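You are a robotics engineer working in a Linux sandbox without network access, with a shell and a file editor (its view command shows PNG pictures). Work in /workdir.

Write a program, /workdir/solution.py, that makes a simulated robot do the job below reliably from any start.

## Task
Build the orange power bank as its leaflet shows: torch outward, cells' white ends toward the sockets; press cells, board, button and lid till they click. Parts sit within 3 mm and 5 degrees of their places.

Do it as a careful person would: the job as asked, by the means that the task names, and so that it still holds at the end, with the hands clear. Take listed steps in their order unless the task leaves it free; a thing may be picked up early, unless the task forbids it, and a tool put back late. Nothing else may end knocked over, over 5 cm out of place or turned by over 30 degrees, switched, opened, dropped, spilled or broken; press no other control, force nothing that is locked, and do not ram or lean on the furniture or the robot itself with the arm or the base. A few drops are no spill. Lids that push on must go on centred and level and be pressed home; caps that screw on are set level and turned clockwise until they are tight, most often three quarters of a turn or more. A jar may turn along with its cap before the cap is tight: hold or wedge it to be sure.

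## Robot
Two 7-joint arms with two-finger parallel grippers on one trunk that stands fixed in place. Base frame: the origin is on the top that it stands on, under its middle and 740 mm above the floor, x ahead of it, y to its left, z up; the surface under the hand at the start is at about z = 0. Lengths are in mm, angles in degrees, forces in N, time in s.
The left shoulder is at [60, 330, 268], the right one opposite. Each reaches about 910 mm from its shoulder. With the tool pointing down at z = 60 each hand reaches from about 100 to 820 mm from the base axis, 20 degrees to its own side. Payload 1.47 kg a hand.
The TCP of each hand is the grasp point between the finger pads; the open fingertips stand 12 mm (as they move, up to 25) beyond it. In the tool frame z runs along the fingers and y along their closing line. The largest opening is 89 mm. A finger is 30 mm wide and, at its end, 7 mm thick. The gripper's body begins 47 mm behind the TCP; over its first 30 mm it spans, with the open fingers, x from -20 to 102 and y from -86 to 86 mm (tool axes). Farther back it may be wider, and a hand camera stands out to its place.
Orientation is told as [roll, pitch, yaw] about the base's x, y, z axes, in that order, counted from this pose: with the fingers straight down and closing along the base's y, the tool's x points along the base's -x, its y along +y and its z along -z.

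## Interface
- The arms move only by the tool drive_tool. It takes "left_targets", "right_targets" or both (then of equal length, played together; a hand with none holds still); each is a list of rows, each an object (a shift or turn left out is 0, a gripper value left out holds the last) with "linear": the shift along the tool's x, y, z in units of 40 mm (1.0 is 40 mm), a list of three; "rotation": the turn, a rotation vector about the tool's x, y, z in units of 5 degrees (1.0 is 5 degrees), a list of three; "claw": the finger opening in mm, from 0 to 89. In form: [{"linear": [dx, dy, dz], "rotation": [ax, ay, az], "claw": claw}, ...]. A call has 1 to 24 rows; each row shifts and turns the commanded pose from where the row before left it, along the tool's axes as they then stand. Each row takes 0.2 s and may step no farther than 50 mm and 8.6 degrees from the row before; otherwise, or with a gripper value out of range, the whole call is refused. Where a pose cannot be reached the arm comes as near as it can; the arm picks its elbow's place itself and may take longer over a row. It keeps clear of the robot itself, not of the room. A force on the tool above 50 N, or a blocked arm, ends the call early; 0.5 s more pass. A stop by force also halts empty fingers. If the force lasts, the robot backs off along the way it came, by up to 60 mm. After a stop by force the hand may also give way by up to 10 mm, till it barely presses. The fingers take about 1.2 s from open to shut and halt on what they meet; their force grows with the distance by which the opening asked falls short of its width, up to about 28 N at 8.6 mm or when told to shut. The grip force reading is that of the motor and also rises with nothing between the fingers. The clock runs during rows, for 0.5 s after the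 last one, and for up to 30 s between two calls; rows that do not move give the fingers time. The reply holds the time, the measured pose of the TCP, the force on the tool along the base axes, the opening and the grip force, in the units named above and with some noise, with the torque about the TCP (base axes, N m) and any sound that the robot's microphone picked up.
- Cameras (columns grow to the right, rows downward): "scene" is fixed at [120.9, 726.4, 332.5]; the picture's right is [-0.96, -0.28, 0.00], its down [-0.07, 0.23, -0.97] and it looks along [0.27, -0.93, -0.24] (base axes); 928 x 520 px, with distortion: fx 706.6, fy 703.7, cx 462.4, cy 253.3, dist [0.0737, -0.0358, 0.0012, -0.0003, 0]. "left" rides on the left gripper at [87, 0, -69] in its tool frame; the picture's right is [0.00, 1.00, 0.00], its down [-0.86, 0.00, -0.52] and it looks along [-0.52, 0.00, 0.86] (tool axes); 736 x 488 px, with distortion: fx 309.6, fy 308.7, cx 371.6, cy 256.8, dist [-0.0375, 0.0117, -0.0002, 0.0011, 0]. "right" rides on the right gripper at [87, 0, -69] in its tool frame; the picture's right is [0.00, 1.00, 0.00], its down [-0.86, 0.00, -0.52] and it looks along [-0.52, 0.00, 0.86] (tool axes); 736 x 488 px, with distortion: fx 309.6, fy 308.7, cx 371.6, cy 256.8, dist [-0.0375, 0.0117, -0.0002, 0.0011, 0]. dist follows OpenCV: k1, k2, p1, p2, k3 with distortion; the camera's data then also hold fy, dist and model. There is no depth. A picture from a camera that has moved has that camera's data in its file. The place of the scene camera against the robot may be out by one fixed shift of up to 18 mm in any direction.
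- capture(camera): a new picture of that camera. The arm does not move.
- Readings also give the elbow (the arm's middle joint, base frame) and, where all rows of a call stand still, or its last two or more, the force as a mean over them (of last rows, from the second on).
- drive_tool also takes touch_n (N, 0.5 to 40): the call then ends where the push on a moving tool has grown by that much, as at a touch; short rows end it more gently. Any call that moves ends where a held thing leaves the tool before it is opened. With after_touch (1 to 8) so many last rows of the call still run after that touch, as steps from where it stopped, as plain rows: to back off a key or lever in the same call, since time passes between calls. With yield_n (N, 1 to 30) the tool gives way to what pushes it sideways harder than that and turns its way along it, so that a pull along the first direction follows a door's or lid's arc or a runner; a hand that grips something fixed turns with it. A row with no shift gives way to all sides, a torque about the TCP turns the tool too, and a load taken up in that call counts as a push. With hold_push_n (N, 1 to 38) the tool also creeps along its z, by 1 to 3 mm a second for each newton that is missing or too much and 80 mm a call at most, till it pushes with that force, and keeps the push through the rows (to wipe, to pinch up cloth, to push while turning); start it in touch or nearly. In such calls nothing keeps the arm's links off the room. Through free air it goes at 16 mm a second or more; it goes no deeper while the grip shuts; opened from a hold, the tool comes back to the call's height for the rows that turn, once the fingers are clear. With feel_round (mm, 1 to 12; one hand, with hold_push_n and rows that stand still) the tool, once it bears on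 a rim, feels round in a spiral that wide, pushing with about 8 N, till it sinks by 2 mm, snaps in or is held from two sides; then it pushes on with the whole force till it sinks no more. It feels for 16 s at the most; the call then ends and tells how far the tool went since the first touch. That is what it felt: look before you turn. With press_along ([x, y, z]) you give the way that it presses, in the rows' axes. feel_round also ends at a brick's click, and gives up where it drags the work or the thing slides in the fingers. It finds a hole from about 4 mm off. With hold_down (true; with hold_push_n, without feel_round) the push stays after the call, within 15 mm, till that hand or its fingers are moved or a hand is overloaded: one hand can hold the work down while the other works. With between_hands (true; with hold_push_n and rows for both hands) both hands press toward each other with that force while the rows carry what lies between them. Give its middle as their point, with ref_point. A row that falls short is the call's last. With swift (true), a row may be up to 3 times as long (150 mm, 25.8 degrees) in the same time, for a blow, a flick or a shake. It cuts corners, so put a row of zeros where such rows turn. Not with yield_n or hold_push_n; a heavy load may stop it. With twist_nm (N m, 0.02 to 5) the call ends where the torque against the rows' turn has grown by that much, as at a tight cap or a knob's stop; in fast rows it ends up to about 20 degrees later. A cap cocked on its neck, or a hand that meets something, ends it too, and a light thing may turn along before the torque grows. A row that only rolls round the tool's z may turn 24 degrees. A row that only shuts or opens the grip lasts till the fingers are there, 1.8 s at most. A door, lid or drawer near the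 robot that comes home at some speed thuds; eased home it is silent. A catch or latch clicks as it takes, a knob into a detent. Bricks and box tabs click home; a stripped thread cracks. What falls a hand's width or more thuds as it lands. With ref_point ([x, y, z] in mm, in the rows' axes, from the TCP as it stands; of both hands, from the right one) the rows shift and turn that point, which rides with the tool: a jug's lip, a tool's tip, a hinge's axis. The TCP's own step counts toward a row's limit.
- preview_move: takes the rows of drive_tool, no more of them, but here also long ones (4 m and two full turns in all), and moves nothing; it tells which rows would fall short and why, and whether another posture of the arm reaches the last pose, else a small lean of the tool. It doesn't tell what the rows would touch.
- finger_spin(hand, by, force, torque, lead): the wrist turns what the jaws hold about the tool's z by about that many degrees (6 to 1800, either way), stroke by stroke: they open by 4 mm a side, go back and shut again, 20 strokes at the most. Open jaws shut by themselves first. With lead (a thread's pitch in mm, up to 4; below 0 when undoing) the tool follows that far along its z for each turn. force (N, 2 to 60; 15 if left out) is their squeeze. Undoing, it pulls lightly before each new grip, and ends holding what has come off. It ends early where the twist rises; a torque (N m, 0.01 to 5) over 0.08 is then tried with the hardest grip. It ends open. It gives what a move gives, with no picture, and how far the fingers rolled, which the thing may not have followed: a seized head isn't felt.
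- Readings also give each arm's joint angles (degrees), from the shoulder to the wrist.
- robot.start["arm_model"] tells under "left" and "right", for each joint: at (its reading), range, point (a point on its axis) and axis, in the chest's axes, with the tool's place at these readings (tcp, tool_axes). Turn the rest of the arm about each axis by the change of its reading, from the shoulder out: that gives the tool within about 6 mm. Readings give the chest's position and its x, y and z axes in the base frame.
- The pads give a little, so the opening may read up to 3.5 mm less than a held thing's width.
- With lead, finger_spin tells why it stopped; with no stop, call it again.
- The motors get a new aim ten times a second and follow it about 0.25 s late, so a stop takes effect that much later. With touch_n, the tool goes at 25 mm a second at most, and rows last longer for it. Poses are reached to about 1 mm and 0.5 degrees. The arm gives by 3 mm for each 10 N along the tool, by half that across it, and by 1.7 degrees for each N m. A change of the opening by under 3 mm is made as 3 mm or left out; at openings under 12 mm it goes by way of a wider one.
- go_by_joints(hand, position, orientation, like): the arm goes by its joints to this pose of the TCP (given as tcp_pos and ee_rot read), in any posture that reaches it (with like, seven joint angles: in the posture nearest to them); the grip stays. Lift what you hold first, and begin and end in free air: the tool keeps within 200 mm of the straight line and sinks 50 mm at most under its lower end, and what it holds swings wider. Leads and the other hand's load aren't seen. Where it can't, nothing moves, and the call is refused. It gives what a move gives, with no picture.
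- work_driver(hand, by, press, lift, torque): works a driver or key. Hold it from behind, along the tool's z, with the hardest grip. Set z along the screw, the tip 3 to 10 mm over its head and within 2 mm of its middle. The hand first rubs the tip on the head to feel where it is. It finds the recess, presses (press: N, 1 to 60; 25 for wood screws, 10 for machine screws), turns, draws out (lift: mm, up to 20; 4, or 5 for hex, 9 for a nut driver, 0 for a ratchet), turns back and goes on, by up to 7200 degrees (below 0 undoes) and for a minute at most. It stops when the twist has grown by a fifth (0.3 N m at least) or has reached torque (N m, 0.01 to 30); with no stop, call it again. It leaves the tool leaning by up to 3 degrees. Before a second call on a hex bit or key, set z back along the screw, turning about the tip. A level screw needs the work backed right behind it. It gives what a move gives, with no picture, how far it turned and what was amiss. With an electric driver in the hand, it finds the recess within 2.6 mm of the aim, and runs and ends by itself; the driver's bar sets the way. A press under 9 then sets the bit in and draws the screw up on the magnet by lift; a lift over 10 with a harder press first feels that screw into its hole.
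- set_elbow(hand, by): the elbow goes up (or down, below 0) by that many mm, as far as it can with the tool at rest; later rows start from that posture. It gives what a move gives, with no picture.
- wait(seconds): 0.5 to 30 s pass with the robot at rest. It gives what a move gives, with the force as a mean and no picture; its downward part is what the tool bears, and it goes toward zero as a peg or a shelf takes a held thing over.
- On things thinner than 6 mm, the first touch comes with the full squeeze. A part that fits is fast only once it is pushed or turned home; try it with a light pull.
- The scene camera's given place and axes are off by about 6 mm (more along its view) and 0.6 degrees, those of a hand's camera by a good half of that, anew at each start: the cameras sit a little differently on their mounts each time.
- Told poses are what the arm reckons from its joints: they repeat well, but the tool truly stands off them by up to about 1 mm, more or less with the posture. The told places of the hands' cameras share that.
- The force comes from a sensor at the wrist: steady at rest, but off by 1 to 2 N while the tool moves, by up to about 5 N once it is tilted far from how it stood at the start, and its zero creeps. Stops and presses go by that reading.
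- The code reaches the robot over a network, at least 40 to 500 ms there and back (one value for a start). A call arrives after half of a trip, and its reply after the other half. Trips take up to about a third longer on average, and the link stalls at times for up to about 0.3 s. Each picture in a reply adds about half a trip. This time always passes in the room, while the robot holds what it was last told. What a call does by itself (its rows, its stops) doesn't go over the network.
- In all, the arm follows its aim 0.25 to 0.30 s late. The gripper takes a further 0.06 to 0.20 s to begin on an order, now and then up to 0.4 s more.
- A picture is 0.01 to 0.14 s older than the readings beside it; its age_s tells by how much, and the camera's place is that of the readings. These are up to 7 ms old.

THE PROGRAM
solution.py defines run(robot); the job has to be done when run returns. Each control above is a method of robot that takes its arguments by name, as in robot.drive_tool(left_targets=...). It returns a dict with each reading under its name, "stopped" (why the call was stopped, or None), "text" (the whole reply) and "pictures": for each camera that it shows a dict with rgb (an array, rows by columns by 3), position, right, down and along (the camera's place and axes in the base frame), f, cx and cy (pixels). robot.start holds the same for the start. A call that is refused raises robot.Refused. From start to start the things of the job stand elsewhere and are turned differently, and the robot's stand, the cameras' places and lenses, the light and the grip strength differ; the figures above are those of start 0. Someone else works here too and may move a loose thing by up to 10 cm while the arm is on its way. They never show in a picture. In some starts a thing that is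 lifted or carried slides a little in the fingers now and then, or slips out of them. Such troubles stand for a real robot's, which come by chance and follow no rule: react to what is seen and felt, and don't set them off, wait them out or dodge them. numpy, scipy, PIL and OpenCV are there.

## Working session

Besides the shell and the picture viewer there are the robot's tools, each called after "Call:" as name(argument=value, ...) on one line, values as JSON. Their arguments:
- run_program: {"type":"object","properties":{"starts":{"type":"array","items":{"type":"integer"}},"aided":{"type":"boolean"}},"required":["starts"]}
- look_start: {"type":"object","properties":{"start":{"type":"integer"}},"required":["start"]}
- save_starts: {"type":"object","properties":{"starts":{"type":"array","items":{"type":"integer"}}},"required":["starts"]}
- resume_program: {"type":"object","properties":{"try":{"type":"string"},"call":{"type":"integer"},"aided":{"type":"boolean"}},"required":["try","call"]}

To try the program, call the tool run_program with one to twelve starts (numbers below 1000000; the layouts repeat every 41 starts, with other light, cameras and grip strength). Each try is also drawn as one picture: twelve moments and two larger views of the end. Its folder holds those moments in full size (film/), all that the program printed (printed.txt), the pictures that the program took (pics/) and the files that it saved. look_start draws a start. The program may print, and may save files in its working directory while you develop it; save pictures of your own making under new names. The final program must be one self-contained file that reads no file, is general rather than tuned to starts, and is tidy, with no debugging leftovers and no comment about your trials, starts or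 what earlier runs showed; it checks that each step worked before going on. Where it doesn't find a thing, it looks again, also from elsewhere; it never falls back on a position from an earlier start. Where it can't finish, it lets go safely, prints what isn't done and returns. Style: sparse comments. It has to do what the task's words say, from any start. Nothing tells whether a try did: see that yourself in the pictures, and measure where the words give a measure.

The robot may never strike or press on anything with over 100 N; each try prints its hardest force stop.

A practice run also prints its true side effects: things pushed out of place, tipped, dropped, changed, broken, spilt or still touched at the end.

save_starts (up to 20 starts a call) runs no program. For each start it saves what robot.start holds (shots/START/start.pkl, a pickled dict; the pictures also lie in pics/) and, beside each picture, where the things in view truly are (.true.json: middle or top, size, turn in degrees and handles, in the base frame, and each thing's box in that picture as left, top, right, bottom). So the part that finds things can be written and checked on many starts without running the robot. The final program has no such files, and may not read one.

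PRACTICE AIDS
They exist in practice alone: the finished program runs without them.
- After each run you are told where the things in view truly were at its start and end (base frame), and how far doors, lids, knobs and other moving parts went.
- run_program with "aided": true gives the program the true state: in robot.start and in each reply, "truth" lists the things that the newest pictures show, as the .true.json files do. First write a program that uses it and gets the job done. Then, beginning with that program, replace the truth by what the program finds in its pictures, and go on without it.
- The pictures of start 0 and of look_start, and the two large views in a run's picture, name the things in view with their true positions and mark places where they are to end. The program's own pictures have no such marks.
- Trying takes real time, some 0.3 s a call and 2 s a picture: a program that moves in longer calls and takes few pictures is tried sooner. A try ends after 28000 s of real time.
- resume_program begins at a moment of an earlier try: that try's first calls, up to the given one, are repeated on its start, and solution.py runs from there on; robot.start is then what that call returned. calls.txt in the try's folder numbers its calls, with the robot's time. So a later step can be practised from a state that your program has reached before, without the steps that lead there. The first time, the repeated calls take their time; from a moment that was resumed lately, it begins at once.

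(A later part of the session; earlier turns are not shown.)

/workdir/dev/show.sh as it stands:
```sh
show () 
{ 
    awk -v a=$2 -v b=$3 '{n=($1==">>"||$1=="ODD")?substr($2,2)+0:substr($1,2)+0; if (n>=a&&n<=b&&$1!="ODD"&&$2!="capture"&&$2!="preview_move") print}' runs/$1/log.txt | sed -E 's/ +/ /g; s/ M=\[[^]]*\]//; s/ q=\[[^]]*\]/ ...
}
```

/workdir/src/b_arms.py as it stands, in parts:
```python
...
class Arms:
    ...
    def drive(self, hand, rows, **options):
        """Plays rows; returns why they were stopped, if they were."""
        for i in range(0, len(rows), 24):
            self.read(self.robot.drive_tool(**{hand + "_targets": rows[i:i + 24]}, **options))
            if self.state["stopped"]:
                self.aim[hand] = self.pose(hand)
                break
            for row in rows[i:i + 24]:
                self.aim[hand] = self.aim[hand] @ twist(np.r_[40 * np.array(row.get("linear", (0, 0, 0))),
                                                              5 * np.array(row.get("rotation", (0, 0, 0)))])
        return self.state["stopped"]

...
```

```bash
cd /workdir && . dev/show.sh; W=150 show 060_start140 22 60 | sed -E 's/drive_tool //; s/ w=.*//' | grep -v -E "wait" | tail -62; W=150 show 059_start140 530 560 | sed -E 's/drive_tool //; s/ w=.*//' | grep -v wait
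```

```text
>> #26 TRUE [358.0, -394.0, 6.0] 0 to +0.4 +0.6 z14 t0 co +0.8 +0.3 z14 t0 so -0.4 +0.4 z14 t0 li -0.0 -0.0 z62 t1
>> #27 TRUE [358.0, -394.0, 6.0] 0 to +0.4 +0.6 z14 t0 co +0.8 +0.3 z14 t0 so -0.4 +0.4 z14 t0 li -0.0 -0.0 z62 t1
>> #28 load lid [ 0.21 0.01 0.17 -0. 0.03 -0.03] 0.99 | true-fit [ 1. -0.1 0.9] 0 tilt 1
>> #28 shell [ 1.1 0.67 -0.1 0.02 0.07 0.36] 0.89 | true-fit [1.3 0.5 0. ] -0 tilt 0
>> #28 pads pad [-0.57 -0.2 -0.4 0.03 0.05 -0.43] 0.92 | true-fit [0.7 0.3 0.5] 0 tilt 0
>> #28 pads pad [-2.35 -1.32 -0.36 -0.25 0.05 -0.27] 0.9 | true-fit [0.4 0.5 0.5] -180 tilt 1
#29 right {} t=710.3 p=[360.8, -394.4, 64.3] r=[0.1, -3.5, -179.1] F=[0.0, 0.3, 0.1]
>> #29 TRUE [358.0, -394.0, 6.0] 0 to +0.4 +0.6 z14 t0 co +0.8 +0.3 z14 t0 so -0.4 +0.4 z14 t0 li -2.0 +0.0 z47 t3
#30 right {'touch_n': 4} t=711.7 p=[360.5, -394.4, 58.0] r=[0.1, -3.5, -179.1] F=[-0.1, 0.1, 0.3]
>> #30 TRUE [358.0, -394.0, 6.0] 0 to +0.4 +0.6 z14 t0 co +0.8 +0.3 z14 t0 so -0.4 +0.4 z14 t0 li -2.0 +0.0 z41 t3
#31 right {'touch_n': 4} t=714.1 p=[360.8, -394.6, 47.2] r=[0.1, -3.6, -179.1] F=[0.0, 0.1, 0.4]
>> #31 TRUE [358.0, -394.0, 6.0] 0 to +0.4 +0.6 z14 t0 co +0.8 +0.3 z14 t0 so -0.4 +0.4 z14 t0 li -2.0 +0.0 z30 t3
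#32 right {} t=715.5 p=[357.3, -394.8, 47.5] r=[0.1, -3.5, -179.1] F=[0.2, -0.1, 0.2]
>> #32 TILT torch plate 6 x+1.4 step 11 shell tilt 0
>> #32 TRUE [358.0, -394.0, 6.0] 0 to +1.4 +0.6 z14 t6 co +0.8 +0.3 z13 t0 so -0.4 +0.4 z13 t0 li +1.0 +1.0 z30 t3
#33 right {'touch_n': 6} t=717.5 p=[354.7, -394.5, 42.0] r=[-0.2, -0.2, -179.0] F=[0.5, 0.3, 0.2]
>> #33 TRUE [357.0, -394.0, 6.0] 0 to +0.4 +0.6 z14 t7 co -0.2 +0.3 z13 t0 so -0.4 +0.4 z13 t0 li +2.0 -0.0 z25 t1
#34 right {'touch_n': 4} t=719.2 p=[355.3, -395.2, 39.6] r=[-0.2, -0.3, -179.2] F=[-0.5, 0.2, 1.7]
>> #34 TILT torch plate 0 x+0.4 step 11 shell tilt 0
>> #34 TILT socket plate 10 x-1.4 step 11 shell tilt 0
>> #34 TRUE [353.0, -395.0, 6.0] 0 to +0.4 -0.4 z13 t0 co -0.2 +0.3 z13 t0 so -1.4 -0.6 z14 t10 li -3.0 +0.1 z22 t1
>> #34 down lid [-1.42 0.68 -2.06 0.2 -0.3 0.24] -1 
#35 right {} t=720.6 p=[355.3, -395.2, 39.6] r=[-0.2, -0.3, -179.2] F=[0.0, 0.0, 0.5]
>> #35 TRUE [353.0, -395.0, 6.0] 0 to +0.4 -0.4 z14 t0 co -0.2 +0.3 z14 t0 so -1.4 -0.6 z14 t9 li -2.0 +0.0 z22 t1
#36 right {} t=722.0 p=[355.0, -394.9, 53.4] r=[-0.2, -0.2, -179.2] F=[-0.1, 0.1, 0.6]
>> #36 TRUE [353.0, -395.0, 6.0] 0 to +0.4 -0.4 z14 t0 co -0.2 +0.3 z14 t0 so -1.4 -0.6 z14 t9 li -2.0 +0.0 z22 t1
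#37 right {} t=723.0 p=[354.7, -394.9, 80.8] r=[-0.2, -0.2, -179.2] F=[0.4, 0.2, 0.5]
>> #37 TRUE [353.0, -395.0, 6.0] 0 to +0.4 -0.4 z14 t0 co -0.2 +0.3 z14 t0 so -1.4 -0.6 z14 t9 li -2.0 +0.0 z22 t1
#38 right {} t=724.6 p=[354.8, -394.9, 80.7] r=[-0.2, -0.3, -179.2] F=[0.4, 0.1, 0.7]
>> #38 TRUE [353.0, -395.0, 6.0] 0 to +0.4 -0.4 z14 t0 co -0.2 +0.3 z14 t0 so -1.4 -0.6 z14 t9 li -2.0 +0.0 z22 t1
>> #39 TRUE [353.0, -395.0, 6.0] 0 to +0.4 -0.4 z14 t0 co -0.2 +0.3 z14 t0 so -1.4 -0.6 z14 t9 li -2.0 +0.0 z22 t1
>> #40 check lid [ 0.51 0.52 1.51 0.07 -1. -0.22] 1.0 | true-fit [0.4 0. 0.2] 0 tilt 1
>> #40 paint lid 0.65
#42 right {} t=728.2 p=[354.8, -394.9, 80.6] r=[-0.2, -0.3, -179.2] F=[0.5, 0.0, 0.6]
>> #42 TRUE [353.0, -395.0, 6.0] 0 to +0.4 -0.4 z14 t0 co -0.2 +0.3 z14 t0 so -1.4 -0.6 z14 t9 li -2.0 +0.0 z22 t1
#43 right {} t=729.1 p=[355.1, -395.0, 70.1] r=[-0.2, -0.3, -179.2] F=[0.1, -0.1, 0.9]
>> #43 TRUE [353.0, -395.0, 6.0] 0 to +0.4 -0.4 z14 t0 co -0.2 +0.3 z14 t0 so -1.4 -0.6 z14 t9 li -2.0 +0.0 z22 t1
#44 right {'touch_n': 3} t=730.3 p=[355.6, -394.9, 60.3] r=[-0.2, -0.3, -179.2] F=[0.1, 0.2, 0.7]
>> #44 TRUE [353.0, -395.0, 6.0] 0 to +0.4 -0.4 z14 t0 co -0.2 +0.3 z14 t0 so -1.4 -0.6 z14 t9 li -2.0 +0.0 z22 t1
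#45 right {'touch_n': 3} t=732.7 p=[356.1, -395.2, 52.7] r=[-0.2, -0.3, -179.2] F=[0.2, 0.0, 0.9]
>> #45 TILT socket plate 0 x-1.4 step 11 shell tilt 0
>> #45 TRUE [354.0, -395.0, 6.0] 0 to -0.6 +0.6 z14 t0 co -0.2 -0.7 z14 t0 so -1.4 -0.6 z14 t0 li +0.0 +0.0 z21 t0
>> #45 touch lid [ 0.96 0.69 -2.17 0.2 -0.3 0.24] [0.2 0. 0.9] 
#46 right {} t=733.9 p=[355.3, -394.3, 51.5] r=[-0.2, -0.2, -179.2] F=[-0.3, 0.4, 3.9]
>> #46 TRUE [354.0, -395.0, 6.0] 0 to -0.6 +0.6 z14 t0 co -0.2 -0.7 z14 t0 so -1.4 -0.6 z14 t0 li -1.0 +0.0 z21 t0
#47 right {} t=735.1 p=[355.6, -394.5, 51.4] r=[-0.2, -0.1, -179.1] F=[-0.6, 0.7, 6.8]
>> #47 TRUE [355.0, -395.0, 6.0] 0 to +0.4 +0.6 z14 t0 co +0.8 +0.3 z14 t0 so -0.4 -0.6 z14 t0 li +0.0 +0.0 z21 t0
#48 right {} t=736.3 p=[356.2, -394.6, 51.1] r=[-0.2, -0.2, -179.1] F=[-4.1, 1.5, 15.1]
>> #48 TRUE [355.0, -395.0, 6.0] 0 to +0.4 +0.6 z14 t0 co +0.8 +0.3 z14 t0 so -0.4 -0.6 z14 t0 li +0.0 +0.0 z21 t0
#49 right {} t=737.7 p=[356.4, -394.4, 51.0] r=[0.0, 0.2, -179.2] F=[-2.7, 0.6, 18.5]
>> #49 TRUE [355.0, -395.0, 6.0] 0 to -0.6 +0.6 z14 t0 co +0.8 +0.3 z14 t0 so -0.4 -0.6 z14 t0 li -1.0 +0.0 z20 t0
#50 right {} t=739.1 p=[356.3, -394.3, 50.1] r=[0.0, 0.2, -179.2] F=[-3.8, 0.6, 21.3]
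>> #50 TRUE [355.0, -395.0, 6.0] 0 to -0.6 +0.6 z14 t0 co -0.2 +0.3 z14 t0 so -1.4 -0.6 z14 t0 li +0.0 +0.0 z19 t0
>> #50 pressed lid [ 1.18 -0.2 0.43 -0. 0.2 0.24] (array([-3.8, 0.6, 21.3]), True) 
#51 right {} t=740.7 p=[355.6, -394.6, 57.0] r=[-0.1, -0.1, -179.1] F=[0.4, -0.1, 0.7]
>> #51 TRUE [355.0, -395.0, 6.0] 0 to +0.4 +0.6 z14 t0 co +0.8 +0.3 z14 t0 so -0.4 -0.6 z14 t0 li +0.0 +0.0 z20 t0
#52 right {} t=741.9 p=[355.3, -394.2, 93.3] r=[-0.1, -0.1, -179.2] F=[0.4, 0.0, 0.9]
>> #52 TRUE [355.0, -395.0, 6.0] 0 to +0.4 +0.6 z14 t0 co +0.8 +0.3 z14 t0 so -0.4 -0.6 z14 t0 li +0.0 +0.0 z20 t0
#53 go_by_joints right {} t=743.8 p=[558.9, -411.9, 328.9] r=[5.6, 5.8, -137.3] F=[0.6, 0.2, 1.0]
>> #53 TRUE [355.0, -395.0, 6.0] 0 to +0.4 +0.6 z14 t0 co +0.8 +0.3 z14 t0 so -0.4 -0.6 z14 t0 li +0.0 +0.0 z20 t0
#54 go_by_joints right {} t=745.7 p=[517.7, -270.0, 667.5] r=[32.1, -14.0, -95.0] F=[0.1, 0.1, 0.8]
>> #54 TRUE [355.0, -395.0, 6.0] 0 to +0.4 +0.6 z14 t0 co +0.8 +0.3 z14 t0 so -0.4 -0.6 z14 t0 li +0.0 +0.0 z20 t0
#530 go_by_joints right {} t=709.8 p=[348.7, -474.5, 80.3] r=[-0.1, 0.1, -179.3] F=[0.0, 0.4, 0.3]
#533 go_by_joints right {} t=712.3 p=[357.1, -393.5, 79.6] r=[-0.1, 0.1, -179.2] F=[0.1, -0.1, 0.2]
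>> #535 load lid [ 0.23 0. 0.09 0. -0.05 0.02] 0.99 | true-fit [ 0.8 -0.3 0.9] 0 tilt 0
>> #535 shell [ 0.41 0.24 0.21 0.02 -0.03 0.02] 0.88 | true-fit [ 0.6 0.1 -0.3] 0 tilt 0
>> #535 pads pad [ 0.15 -0.03 -0.46 -0.04 0.09 -0.27] 0.91 | true-fit [0.7 0.4 0.2] 1 tilt 0
>> #535 pads pad [-0.71 -0.56 -0.45 0.54 -0.12 -0.23] 0.82 | true-fit [ 0.3 -0.3 0.2] 180 tilt 0
#536 right {} t=715.2 p=[361.6, -393.6, 65.8] r=[0.2, -3.4, -179.3] F=[-0.1, -0.2, 0.3]
#537 right {'touch_n': 4} t=716.6 p=[361.0, -393.9, 59.2] r=[0.2, -3.4, -179.3] F=[0.2, 0.4, 0.3]
#538 right {'touch_n': 4} t=719.0 p=[361.1, -393.9, 48.3] r=[0.2, -3.4, -179.3] F=[-0.3, 0.0, 0.2]
#539 right {} t=720.4 p=[357.9, -394.1, 48.9] r=[0.2, -3.4, -179.3] F=[-0.1, 0.2, 0.2]
#540 right {'touch_n': 6} t=722.4 p=[354.7, -394.2, 42.8] r=[-0.1, -0.1, -179.2] F=[0.2, 0.2, 0.5]
#541 right {'touch_n': 4} t=724.3 p=[356.2, -394.1, 38.5] r=[0.0, -0.1, -179.2] F=[-0.3, 0.0, 1.0]
>> #541 down lid [-0.91 0.03 -0.41 -0. -0.1 -0.1 ] -1 
#542 right {} t=725.8 p=[356.2, -394.1, 38.4] r=[0.0, -0.1, -179.2] F=[-0.1, 0.0, 0.7]
#543 right {} t=727.1 p=[356.0, -394.1, 52.6] r=[0.0, -0.1, -179.2] F=[0.2, -0.2, 0.2]
#544 right {} t=728.2 p=[355.7, -394.1, 80.3] r=[0.0, -0.1, -179.2] F=[-0.2, 0.1, 0.9]
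#545 right {} t=729.6 p=[355.8, -394.1, 80.1] r=[0.0, -0.1, -179.2] F=[-0.3, 0.0, 0.9]
>> #547 check lid [-0.5 0.14 0.28 0.05 -0.13 0.1 ] 1.0 | true-fit [0.7 0.2 2.1] 0 tilt 0
>> #547 paint lid 0.65
#549 right {} t=733.2 p=[355.8, -394.1, 80.0] r=[0.0, -0.1, -179.2] F=[-0.3, 0.0, 0.8]
#550 right {} t=734.0 p=[356.4, -394.3, 70.6] r=[0.0, -0.2, -179.2] F=[0.1, -0.3, 0.9]
#551 right {'touch_n': 3} t=735.2 p=[356.2, -394.1, 60.7] r=[0.0, -0.1, -179.2] F=[0.3, -0.2, 0.9]
#552 right {'touch_n': 3} t=737.8 p=[355.6, -394.0, 51.8] r=[0.0, -0.1, -179.2] F=[0.3, -0.3, 1.3]
>> #552 touch lid [-0.2 -0.08 -0.96 -0. -0.1 -0.1 ] [ 0.3 -0.3 1.3] 
#553 right {} t=739.0 p=[357.1, -394.1, 51.5] r=[0.0, -0.1, -179.2] F=[-1.9, -0.2, 6.3]
#554 right {} t=740.4 p=[357.3, -394.3, 51.4] r=[0.0, 0.0, -179.2] F=[-2.2, 0.8, 10.5]
#555 right {} t=741.8 p=[357.4, -394.1, 51.1] r=[0.1, 0.2, -179.2] F=[-2.0, 0.0, 16.4]
#556 right {} t=743.2 p=[357.2, -394.3, 50.0] r=[0.1, 0.2, -179.2] F=[-2.3, 0.8, 18.9]
>> #556 pressed lid [ 1.39 0.24 0.84 -0.1 0.2 -0.1 ] (array([-2.3, 0.8, 18.9]), True) 
#557 right {} t=744.7 p=[356.1, -393.8, 57.7] r=[0.0, -0.1, -179.2] F=[0.6, -0.3, 1.0]
#558 right {} t=745.9 p=[355.9, -393.9, 93.0] r=[0.0, -0.1, -179.2] F=[0.2, 0.0, 1.1]
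#559 go_by_joints right {} t=747.8 p=[558.6, -411.1, 329.0] r=[5.7, 5.8, -137.5] F=[0.1, 0.2, 0.4]
#560 go_by_joints right {} t=749.7 p=[517.7, -270.0, 667.5] r=[32.1, -14.0, -95.3] F=[0.4, 0.4, 0.2]
```

```bash
cd /workdir && wc src/* && cat src/f_job.py | head -520
```

```text
   367   2257  15100 src/a_kin.py
   138    701   6442 src/b_arms.py
   286   2004  14794 src/c_see.py
   242   2259  14623 src/d_parts.py
   299   2337  18317 src/e_find.py
   799   4904  44065 src/f_job.py
    10     35    322 src/g_run.py
  2141  14497 113663 total


# ---------------------------------------------------------------- the job

HOVER = 42.0
SURVEYS = [(340, [(290, 320), (290, 120), (320, 520)]), (270, [(200, 480), (370, 400), (200, 250), (370, 170)])]
SQUEEZE = {"pad": 4.5}
SIDE_VIEWS = [(-55, 42), (-25, 45), (10, 45), (-55, 0), (35, 0)]
LID_VIEWS = [(-10, 80), (-45, 76), (25, 76), (-10, 68), (-70, 68), (50, 68)]
Reach = collections.namedtuple("Reach", "cost pose posture opening lift")
NO_REACH = Reach(np.inf, None, None, None, None)
Plan = collections.namedtuple("Plan", "cost hand thing grasp pick put")


def finger_room(tool, opening, things, heights=(0, 5, 10, 16)):
    """The least gap that the fingers keep to the table and to these things as they come down to a pose."""
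    fingers = finger_shape(round(opening))
    points = apply(tool @ FINGER_SEAT, np.vstack([fingers.points[::2], fingers.hull[-32:]]))
    gap = points[:, 2].min()
    balls = BALLS[BALLS[:, 0] == 7]
    points = np.vstack([points + h * UP for h in heights] + [apply(tool, balls[:, 1:4])])
    radii = np.r_[np.zeros(len(points) - len(balls)), balls[:, 4] + 2]
    for thing in things:
        if norm(thing.pose[:2, 3] - tool[:2, 3]) < 240:
            gap = min(gap, (thing.shape.distance(apply(inv(thing.pose), points)) - radii).min())
    return gap


def least_lift(kind, tool, opening, things):
    """How far over its place a part has to be let go so that the fingers can open."""
    lifts = np.arange(0, {"cell": 13.5, "pad": 6}.get(kind, 2.5), 0.5)
    return next((h for h in lifts if finger_room(raised(tool, h), opening, things, (0, 3)) > 0.3), np.inf)


def level(pose):
    return flat(*pose[:3, 3], yaw_of(pose))


class Builder(Arms):
    def __init__(self, robot):
        super().__init__(robot)
        self.mount = {}
        self.hand = "left"
        self.shell = None
        self.todo = list(STEPS)
        self.loose, self.fitted, self.rests = [], [], {}
        self.lost, self.misread, self.barred = {}, [], []
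        self.stale = True
        self.clicks_before, self.fumbles, self.pad_alarms = 0, 0, 0

    def built(self):
        return [Thing(thing.kind, self.shell.pose @ thing.pose) for thing in self.fitted]

    def around(self, but=None):
        things = self.loose + list(self.rests.values()) + FIXTURES + [self.shell]
        return [thing for thing in things + (self.built() if but is not self.shell else []) if thing is not but]

    def clicked(self):
        return self.clicks > self.clicks_before

    def held(self, shot):
        return [Thing(self.load.thing.kind, shot.tool @ self.load.offset)] if self.load else []

    # ------------------------------------------------------------ looking

    def look(self, hand):
        self.read(self.robot.wait(seconds=0.5))
        picture = self.robot.capture(camera=hand)["pictures"][hand]
        shot = Shot(picture, self.pose(hand)[:3, 3], self.width(hand), self.mount.get(hand, NOMINAL_MOUNT))
        shot.blinds = [(finger_shape(round(shot.opening)), shot.tool @ FINGER_SEAT, 1.0)]
        return shot

    def find_room(self):
        """Places the room by the work mat, as the hands see it from where they stand or from higher up."""
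        for _ in range(3):
            with contextlib.suppress(Missing):
                return Room(np.array(mat_corner([self.look(hand) for hand in HANDS])) - [6, 0])
            for hand in HANDS:
                self.line(hand, raised(self.aim[hand], 30))
        raise Trouble("the work mat is not to be seen")

    def calibrate(self, hand):
        """Finds how the camera sits on the hand from where it sees the fingers."""
        views = []
        for opening in (89, 50, 15):
            self.claw(hand, opening)
            shot = self.look(hand)
            shot.camera, shot.blinds = NOMINAL_MOUNT, []
            views.append((shot, finger_shape(shot.opening)))
        seat, _ = fit(views, FINGER_SEAT, [4, 3, 4, 0.4, 0.4, 0.4])
        seat, share = fit(views, seat, [1, 1, 1, 0.3, 0.3, 0.3], False)
        self.note("calibrated", hand, share, untwist(inv(FINGER_SEAT) @ seat))
        if share < 0.6:
            raise Trouble("the %s camera does not see its fingers" % hand)
        self.mount[hand] = FINGER_SEAT @ inv(seat) @ NOMINAL_MOUNT

    def view_from(self, x, y, height, hands=HANDS):
        """Pictures (one, or none if it is out of reach) from over this point of the table."""
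        options = []
        for hand in [self.load.hand] if self.load else hands:
            for yaw, lean in itertools.product((0, 180, 90, -90), (28, 16)):
                tool = down(0, 0, 0, yaw) @ frame(rot=turn_about(1, lean))
                camera = tool @ NOMINAL_MOUNT
                tool[:3, 3] = np.array([x, y, 0]) + camera[:3, 2] * height / camera[2, 2] - camera[:3, 3]
                cost, chain = choose_posture(self.room, hand, [tool], PARKED[other(hand)], self.bulk(hand), self.joints(hand), 4.0)
                if chain:
                    options.append((cost + 30 * (hand != self.hand) + 30 * (yaw % 180 != 0) - lean, hand, chain[0]))
        for _, hand, posture in sorted(options, key=lambda option: option[0])[:3]:
            try:
                self.go(hand, posture)
            except Barred:
                continue
            if not self.load:
                self.claw(hand, 0)
            shot = self.look(hand)
            return [shot.among(FIXTURES + self.held(shot), 2.0)]
        return []

    def wanted(self):
        """The parts still to be fitted that are not in a hand."""
        return collections.Counter(kind for kind, _ in self.todo) - collections.Counter([self.load.thing.part] if self.load else [])

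    def lacking(self):
        return self.wanted() - collections.Counter(thing.part for thing in self.loose)

    def survey(self):
        """Looks the table over for the shell and for the parts that are still to be fitted."""
        self.rise(self.hand)
        shots = []
        for part, side in itertools.product(set(self.lost) & set(self.wanted()), SIDES):
            shots += self.view_from(self.lost[part][0, 3], self.lost[part][1, 3] + 60 * side, 220)
        for height, spots in SURVEYS:
            for x, y in spots:
                shots += self.view_from(x, self.room.mat_right + y, height)
            for _ in range(2):
                gap = Chart(shots, self.room).gap()
                shots += [] if gap is None else self.view_from(min(gap[0], self.room.front - 110), gap[1], height)
            if self.shell is None:
                self.room = Room(np.array(mat_corner(shots)) - [5, 0])
            seen = self.take_stock(Chart(shots, self.room), thorough=height == SURVEYS[-1][0])
            self.note("stock", len(shots), int(seen), dict(self.lacking()))
            if seen and not self.lacking():
                break
        if self.shell is None:
            raise Missing("the shell is not to be seen")
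        self.stale = False

    def take_stock(self, chart, thorough):
        """Brings the things' poses up to date and tells whether the shell was seen."""
        wanted = self.wanted() - collections.Counter({part: 2 for part in self.lost if part not in ("cell", "lid")})
        shells, self.loose = find_as_laid_out(chart, self.fitted, wanted, self.rests)
        self.shell = shells[0] if shells else self.shell
        if self.shell is None:
            return False
        for thing in self.loose:
            thing.stray = thing.part in self.lost
        for rest in self.rests.values() if self.lost else ():
            rest.pose = chart.follow(rest)
        for part in list(self.lacking().elements()):
            seats = [self.shell.pose @ seat for kind, seat in self.todo if kind == part]
            slots = []
            if part == "pad":
                slots = [seat @ flat(x, y) for seat in seats for x, y in ((0, 0), (0, -12), (0, 12), (-8, 0), (8, 0))]
                slots += [rest.pose @ pad.pose for rest in self.rests.values() if rest.kind == "pad rest" for pad in RESTING_PADS]
            elif part in RACK:
                slots = seats + [rest.pose @ RACK[part] for rest in self.rests.values() if rest.kind == "plate rest"]
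            if thorough or part in self.lost:
                self.loose += chart.hunt(part, self.lost.get(part, self.shell.pose), self.around(), self.misread, slots,
                                         0.14 if thorough else 0.25)
        return bool(shells)

    def side_looks(self, hand, shifts, count):
        """Pictures from beside the place where the hand hovers, one from each side at most."""
        home, posture, shots = self.aim[hand], self.joints(hand), {}
        ahead = unit(np.cross(home[:3, 1], -UP))
        for (along, across), side in itertools.product(shifts, SIDES):
            if len(shots) < count and side not in shots:
                if self.glide(hand, frame(along * ahead + side * across * np.cross(-UP, ahead)) @ home):
                    shots[side] = self.look(hand)
                self.travel(hand, posture)
        return list(shots.values())

    def sight(self, hand, thing):
        """Measures a loose part from the hovering hand."""
        shots = self.side_looks(hand, SIDE_VIEWS, 1 + (thing.part in SLOTS or thing.stray)) + [self.look(hand)]
        shots = [shot.among(self.around(thing) + (self.built() if thing is self.shell else [])) for shot in shots]
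        sigma = thing.play(3, 2 if thing.kind == "cell" or thing.stray else 1.5, 3)
        views = [(shot, thing.shape) for shot in shots]
        pose, share = fit(views, thing.pose, sigma)
        self.note("sight", thing.kind, thing.pose, pose, share)
        rivals = []
        if thing.kind == "torch plate":
            self.note("lens", "", lens_glow(shots, pose), lens_glow(shots, pose @ HALF_TURN))
            rivals = [(pose @ HALF_TURN, lens_glow(shots, pose @ HALF_TURN) - lens_glow(shots, pose) - 0.08)]
        elif thing.kind == "lying button":
            misfits = [sum(outline_misfit(shot, ROUND_TOPPED, T) for shot in shots) for T in (pose, pose @ HALF_TURN)]
            thing.sure -= misfits[0] - misfits[1]
            rivals = [(pose @ HALF_TURN, -thing.sure)]
            thing.sure = abs(thing.sure) + 0.1
            self.note("ends", thing.kind, misfits[0], misfits[1])
        elif thing.part not in ("shell", "pad", "button") and thing.kind not in SLOTS:
            pattern = Pattern([Thing(thing.kind, np.eye(4))])
            merit = share + pattern.match(shots, pose) + 0.1 * (thing.kind not in FALLEN)
            fits = [fit(views, pose @ turn, sigma) for turn in [HALF_TURN] + MISTAKES.get(thing.kind, [])]
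            rivals = [(turned, rival + pattern.match(shots, turned) - merit) for turned, rival in fits if rival > 0.5]
            self.note("way", thing.kind, merit, [round(lead, 2) for _, lead in rivals])
        for turned, lead in rivals:
            if lead > 0:
                thing.pose = turned if thing.stray else level(turned)
                raise Barred("the %s lies the other way round" % thing.part)
        if share < (0.65 if thing.part == "button" else 0.5):
            raise Missing("the %s is not where it was" % thing.part)
        thing.pose = level(pose) if thing.kind in SLOTS or (thing.kind in FALLEN and tilt_of(pose) < 3.5) else pose

    def sight_shell(self, shots, doubt, cover=()):
        """Measures the shell together with the parts that are fast in it, since its own ends are often hidden."""
        built = self.built()
        views = [(shot.among(built + self.held(shot) + list(cover), 1.0), self.shell.shape) for shot in shots]
        for thing, placed in zip(self.fitted, built):
            if len(built) > 3 and thing.kind not in ("cell", "pad"):
                others = [t for t in built if t is not placed] + [self.shell, *cover]
                shape = Shape([solid.moved(thing.pose) for solid in thing.shape.solids], 3.0)
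                views += [(shot.among(others + self.held(shot), 0.4), shape) for shot in shots]
        pose, share = (fit_lengthwise if doubt > 2 else fit)(views, self.shell.pose, [doubt, doubt, 0.8, 0.1, 0.1, doubt / 2])
        self.note("shell", "", self.shell.pose, pose, share)
        if share < 0.6:
            raise Missing("the shell is not where it was")
        self.shell.pose = level(pose)

    def sight_load(self, shot):
        """Measures how the part sits between the fingers."""
        load = self.load
        guess = shot.tool @ load.offset
        closing = np.abs(load.offset[1, :3])
        for doubt in (1.5, 4):
            pose, share = fit([(shot, load.thing.shape)], guess, doubt * np.r_[1.02 - closing, 0.03 + 1.4 * closing])
            self.note("load", load.thing.kind, guess, pose, share)
            if share > 0.65:
                if norm(apply(pose, load.thing.shape.corners) - apply(guess, load.thing.shape.corners)).max() > MANNERS[load.thing.kind].slide:
                    load.offset = inv(shot.tool) @ pose
                    self.note("slid", load.thing.kind)
                return
        if share < 0.35 and load.thing.kind not in SLOTS:
            raise Stuck("the %s sits badly in the fingers" % load.thing.kind)

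    # ------------------------------------------------------------ planning

    def is_barred(self, hand, tool):
        return any(h == hand and norm(untwist(inv(T) @ tool)) < 6 for h, T in self.barred)

    def posture(self, hand, tool, opening, near):
        if self.is_barred(hand, tool):
            return np.inf, None
        cost, chain = choose_posture(self.room, hand, [raised(tool, HOVER), tool], PARKED[other(hand)], finger_balls(opening), near, 4.0)
        return cost, chain and chain[0]

    def reach_part(self, hand, thing, grasp):
        best, things = NO_REACH, self.around(thing)
        for twin, price in twins_of(thing.kind):
            pose = thing.pose @ twin
            tool = pose @ grasp.pose
            gap, opening = max((min(finger_room(tool, w, things), 3) + w / 100, w)
                               for w in (max(grasp.width + slack, 14) for slack in ((7,) if grasp.probe else (12, 6))))
            gap = min(gap, finger_room(tool, grasp.width, things, (0,)) + 1) if thing.stray else gap
            if price < best.cost and gap > 1.2 - 0.3 * grasp.probe:
                cost, posture = self.posture(hand, tool, opening, self.joints(hand))
                cost += price + 8 * max(0, 3 - gap) + 80 * max(0, 1.2 - gap) + 120 * grasp.probe * max(0, abs(tool[2, 1]) - 0.05)
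                if cost < best.cost:
                    best = Reach(cost, pose, posture, opening, 0)
        return best

    def reach_place(self, hand, places, thing, hold, width, near):
        """The easiest of some (pose, price) places for a part held with the tool at this pose in its frame."""
        best, opening, things = NO_REACH, max(width + 4.5, 12), self.around(thing)
        for pose, price in places:
            tool = pose @ hold
            lift = least_lift(thing.kind, tool, opening, things)
            price += 3 * lift + 14 * max(0, lift - 6.5)
            if price < best.cost:
                cost, posture = self.posture(hand, raised(tool, lift), opening, near)
                if cost + price < best.cost:
                    best = Reach(cost + price, pose, posture, opening, lift)
        return best

    def seats(self, kind, seat):
        return [(self.shell.pose @ seat @ twin, price) for twin, price in twins_of(kind)[:1 if kind == "button" else None]]

    def plan(self, things, places, direct=True):
        best = Plan(np.inf, *[None] * 5)
        for grasp in sorted(grasps_of(things[0].kind), key=lambda g: g.price) if places else ():
            for hand, thing in itertools.product(HANDS, things):
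                apart = self.shell.shape.distance(apply(inv(self.shell.pose) @ thing.pose, thing.shape.corners)).min()
                price = grasp.price + 15 * (hand != self.hand) + np.clip(apart, 0, 30)
                if price < best.cost and (grasp.direct or not direct):
                    pick = self.reach_part(hand, thing, grasp)
                    if price + pick.cost < best.cost:
                        put = self.reach_place(hand, places, thing, grasp.pose, grasp.width, pick.posture)
                        if price + pick.cost + put.cost < best.cost:
                            best = Plan(price + pick.cost + put.cost, hand, thing, grasp, pick, put)
        return best

    def is_free(self, thing, pose, gap):
        outline = apply(pose, thing.shape.points[::3])
        return (outline[:, 0].max() < self.room.front and outline[:, 1].min() > self.room.mat_right
                and all(t.shape.distance(apply(inv(t.pose), outline)).min() > gap for t in self.around(thing)))

    def free_spots(self, thing):
        """Places on the table, nearest to the shell first, where a part would lie well apart from all else."""
        grid = level_grid(0, (200, self.room.front - 90), self.room.mat_right + np.array([100, 540]), 25).reshape(-1, 3)
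        for x, y, _ in grid[np.argsort(norm(grid - self.shell.pose[:3, 3]))]:
            poses = [flat(x, y, RESTING.get(thing.kind, 0), yaw_of(self.shell.pose) + a) for a in (0, 180, 90, 270)]
            poses = [T for T in poses if self.is_free(thing, T, 24)]
            if poses:
                yield poses

    def is_handy(self, pose, limit=100):
        """Whether every seat can be reached with an upright hand if the shell stands like this."""
        for kind, seat in sorted(self.todo, key=lambda step: -abs(step[1][0, 3])):
            tools = [(hand, pose @ seat @ twin @ grasp.pose, grasp.width + 5) for hand in HANDS for grasp in grasps_of(kind)
                     for twin, price in twins_of(kind)[:2 if kind == "pad" else 1] if grasp.direct and grasp.price == 0]
            if not any(self.posture(hand, tool, opening, None)[0] < limit for hand, tool, opening in tools):
                return False
        return True

    def is_easy(self, thing):
        return any(self.reach_part(hand, thing, grasp).cost < 90 for grasp in grasps_of(thing.kind) if grasp.direct for hand in HANDS)

    def order_lanes(self):
        """Leaves that lane of a bay for last over which the hand can lean more easily."""
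        def effort(step):
            pose = self.shell.pose @ step[1] @ frame(rot=turn_about(0, -LEAN * np.sign(step[1][1, 3])))
            return min(self.posture(hand, pose @ grasp.pose, 23, None)[0] for hand in HANDS for grasp in grasps_of("cell") if grasp.direct)

        self.todo[:2] = sorted(self.todo[:2], key=effort, reverse=True)

    # ------------------------------------------------------------ handling

    def go(self, hand, posture):
        if np.abs(self.joints(other(hand)) - PARKED[other(hand)]).max() > 6:
            self.travel(other(hand), PARKED[other(hand)])
        self.hand = hand
        self.travel(hand, posture)
        if hand not in self.mount:
            self.calibrate(hand)

    def make_ready(self, hand, opening):
        if hand not in self.mount:
            self.view_from(330, self.room.mat_right + 280, 300, [hand])
        self.claw(hand, opening)

    def hover(self, hand, posture, tool):
        try:
            self.go(hand, posture)
            if not self.open_line(hand, tool):
                raise Barred("the %s hand cannot come down there" % hand)
        except Barred:
            self.barred.append((hand, tool))
            raise

    def take(self, plan):
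        hand, thing, grasp = plan.hand, plan.thing, plan.grasp
        thing.pose = plan.pick.pose
        self.make_ready(hand, plan.pick.opening)
        self.hover(hand, plan.pick.posture, thing.pose @ grasp.pose)
        self.claw(hand, plan.pick.opening)
        seen, self.clicks_before = False, self.clicks
        try:
            self.sight(hand, thing)
            seen = True
            offset = self.grip(hand, thing, grasp, plan.pick.opening)
        except Missing:
            self.lost[thing.part] = thing.pose
            self.misread.append((thing, 0.06 if seen else 0.2))
            self.fumbles += seen
            raise
        self.fumbles = 0
        self.loose = [t for t in self.loose if t is not thing]
        self.load = Load(hand, thing, grasp, offset, self.width(hand))
        self.line(hand, raised(self.aim[hand], 18), 4)
        if self.clicked() and thing is not self.shell:
            self.line(hand, raised(self.aim[hand], -18), 3, touch_n=4)
            self.release(plan.pick.opening)
            self.loose.append(thing)
            raise Barred("the %s has clicked in as it was taken" % thing.part)
        self.line(hand, raised(self.aim[hand], HOVER - 18))

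    def grip(self, hand, thing, grasp, opening):
        """Shuts the hovering hand on a part and returns the part's pose in the tool's frame."""
        goal = thing.pose @ grasp.pose
        if thing.stray and finger_room(goal, opening, self.around(thing)) < -0.25 * grasp.probe:
            raise Barred("the fingers have no room beside the %s" % thing.part)
        self.line(hand, raised(goal, 22))
        if not self.line_up(hand, raised(goal, 0.4 * grasp.probe), (3, 0.8 if thing.kind in SLOTS else 2), 5):
            self.barred.append((hand, goal))
            self.line(hand, raised(goal, HOVER))
            raise Missing("the fingers met something on their way to the %s" % thing.part)
        growth = (tip_of(opening) - tip_of(grasp.width)) * goal[2, 2]
        if grasp.probe and self.line(hand, raised(goal, -grasp.probe - growth), 0.8, rest=1, touch_n=3):
            self.note("table", thing.kind, goal, self.pose(hand), self.force(hand))
            self.line(hand, raised(self.aim[hand], growth - 0.2), rest=1)
        offset = inv(self.pose(hand)) @ thing.pose
        offset[1, 3], offset[:3, :3] = inv(grasp.pose)[1, 3], grasp.pose[:3, :3].T
        for _ in range(3):
            if not self.drive(hand, [{"claw": max(grasp.width - SQUEEZE.get(thing.kind, 9), 0)}, {}, {}]):
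                break
        self.note("shut", thing.kind, goal, self.pose(hand), (self.width(hand), self.state[hand + "_grasp_force"], self.force(hand)))
        if abs(self.width(hand) - grasp.width + (2 if thing.kind == "pad" else 0.7)) > min(2, 0.5 * grasp.width):
            self.barred.append((hand, goal))
            self.claw(hand, opening)
            self.line(hand, raised(goal, HOVER))
            raise Missing("the fingers did not close on the %s" % thing.part)
        return offset

    def release(self, opening):
        hand, self.load = self.load.hand, None
        for _ in range(2):
            if not self.drive(hand, [{"claw": float(opening)}, {}, {}]):
                break
        self.line(hand, raised(self.aim[hand], 14), 4)
        self.line(hand, raised(self.aim[hand], HOVER - 14))

    def line_up(self, hand, goal, leeway, touch=4):
        """Comes down to a pose, and again if the joints' friction leaves the tool beside it. Tells whether it came freely."""
        aim = goal
        for tries_left in range(3, -1, -1):
            if self.line(hand, aim, 3, rest=1, touch_n=touch):
                return False
            if (np.abs(self.stray(hand, goal)) < leeway).all() or not tries_left:
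                return True
            aim = frame(0.7 * (goal - self.pose(hand))[:3, 3] * [1, 1, 0]) @ aim
            self.line(hand, raised(aim, 4), 4)

    def lower(self, goal, entry, stop):
        """Lowers the load till it touches, or to a height over the goal; a plate feels for its slot. Returns the height."""
        hand = self.load.hand
        if self.line_up(hand, raised(goal, entry), 0.45):
            self.line(hand, raised(self.aim[hand], stop - entry), 1.2, touch_n=4)
        if self.load.thing.kind in SLOTS and self.pose(hand)[2, 3] > goal[2, 3] + 3.5:
            self.note("feel", self.load.thing.kind, goal, self.pose(hand), 0)
            self.drive(hand, [{}, {}], hold_push_n=6, feel_round=3, press_along=(-UP @ goal[:3, :3]).tolist())
            self.aim[hand] = self.pose(hand)
        self.note("down", self.load.thing.kind, goal, self.pose(hand), stop)
        return self.pose(hand)[2, 3] - goal[2, 3]

    def hook_on(self, goal, end):
        """Lowers the lid with one end low, draws that end up to its plate and levels it, so that the other end clears too."""
        def tool(inward, height, pitch):
            return goal @ offset @ frame((end * (93 - inward), 0, height), turn_about(1, end * pitch)) @ flat(-93 * end, 0) @ inv(offset)

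        hand, offset = self.load.hand, self.load.offset
        self.line(hand, tool(-2, 22, 3.5), 8)
        if self.line_up(hand, tool(-2, 15, 3.5), (0.8, 0.4)):
            goal = self.aim[hand] @ inv(tool(-2, 15, 3.5)) @ goal
            if not (self.line(hand, tool(-2, 4.5, 3.5), 1.2, touch_n=4) or self.line(hand, tool(1.2, 4.5, 3.5), 1)):
                self.shell.pose = self.shell.pose @ flat(-1.6 * end, 0)
                if not self.line(hand, tool(2.5, 4.5, 0), 1, touch_n=6):
                    self.line(hand, tool(1.4, -1.5, 0), 1.2, touch_n=4)
        self.note("down", "lid", goal, self.pose(hand), end)
        return self.pose(hand)[2, 3] - goal[2, 3]

    def set_down(self, put):
        load = self.load
        goal = put.pose @ inv(load.offset)
        self.hover(load.hand, put.posture, raised(goal, put.lift))
        self.line(load.hand, raised(goal, 22))
        self.lower(goal, 14, put.lift or -4)
        if load.thing.kind == "shell":
            self.shell.pose = put.pose
        else:
            self.loose.append(load.thing.put_at(put.pose))
        self.release(max(load.grasp.width + 8, 14))

    def put_back(self):
        """Sets the load down where it came from, or else on a free spot."""
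        load = self.load
        self.rise(load.hand)
        for poses in itertools.islice(itertools.chain([[load.thing.pose]] * (not load.thing.stray), self.free_spots(load.thing)), 20):
            places = [(pose, 0) for pose in poses]
            put = self.reach_place(load.hand, places, load.thing, inv(load.offset), load.grasp.width, self.joints(load.hand))
            if put.posture is not None:
                with contextlib.suppress(Barred):
                    return self.set_down(put)
        for poses in itertools.islice(self.free_spots(load.thing), 0, 60, 3):
            tool = frame((poses[0] - self.aim[load.hand] @ load.offset)[:3, 3] * [1, 1, 0]) @ self.aim[load.hand]
            if self.open_line(load.hand, tool):
                self.line(load.hand, tool)
                self.lost[load.thing.part] = tool @ load.offset
                return self.let_down()
        raise Trouble("the %s cannot be set down" % load.thing.kind)

    def relay(self, things, stand=False):
        """Brings one of these parts to a spot where it is easier to take, standing it up if asked. Tells whether it could."""
        first = things[0]
        for poses in itertools.islice(self.free_spots(first), 0, 60, 3):
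            poses = [pose @ first.standing() for pose in poses] if stand else poses
            plan = self.plan(things, [(pose, 0) for pose in poses if self.is_easy(first.put_at(pose))], direct=stand)
            self.note("plan", "relay" + " up" * stand, plan)
            if plan.hand:
                self.take(plan)
                self.set_down(plan.put)
                return True
        return False

    def shift_shell(self):
        """Moves the shell, as little as will do, to where all its seats can be reached."""
        moves = itertools.product(range(-140, 141, 20), range(-140, 141, 20), range(-90, 91, 15))
        moves = sorted(moves, key=lambda move: np.hypot(*move[:2]) + 1.5 * abs(move[2]))[1:]
        for gap, (dx, dy, turn) in itertools.product((28, 13), moves):
            pose = frame((dx, dy, 0)) @ self.shell.pose @ flat(0, 0, 0, turn)
            if self.is_free(self.shell, pose, gap) and self.is_handy(pose, 45):
                plan = self.plan([self.shell], [(pose, 0)])
                self.note("plan", "shell %d %d %d" % (dx, dy, turn), plan)
                if plan.hand:
                    self.take(plan)
                    self.set_down(plan.put)
                    return True
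        return False

    def shove(self, thing):
        """Pushes a part toward free room with the shut fingers, so that a standing plate falls over. Tells whether it could."""
```

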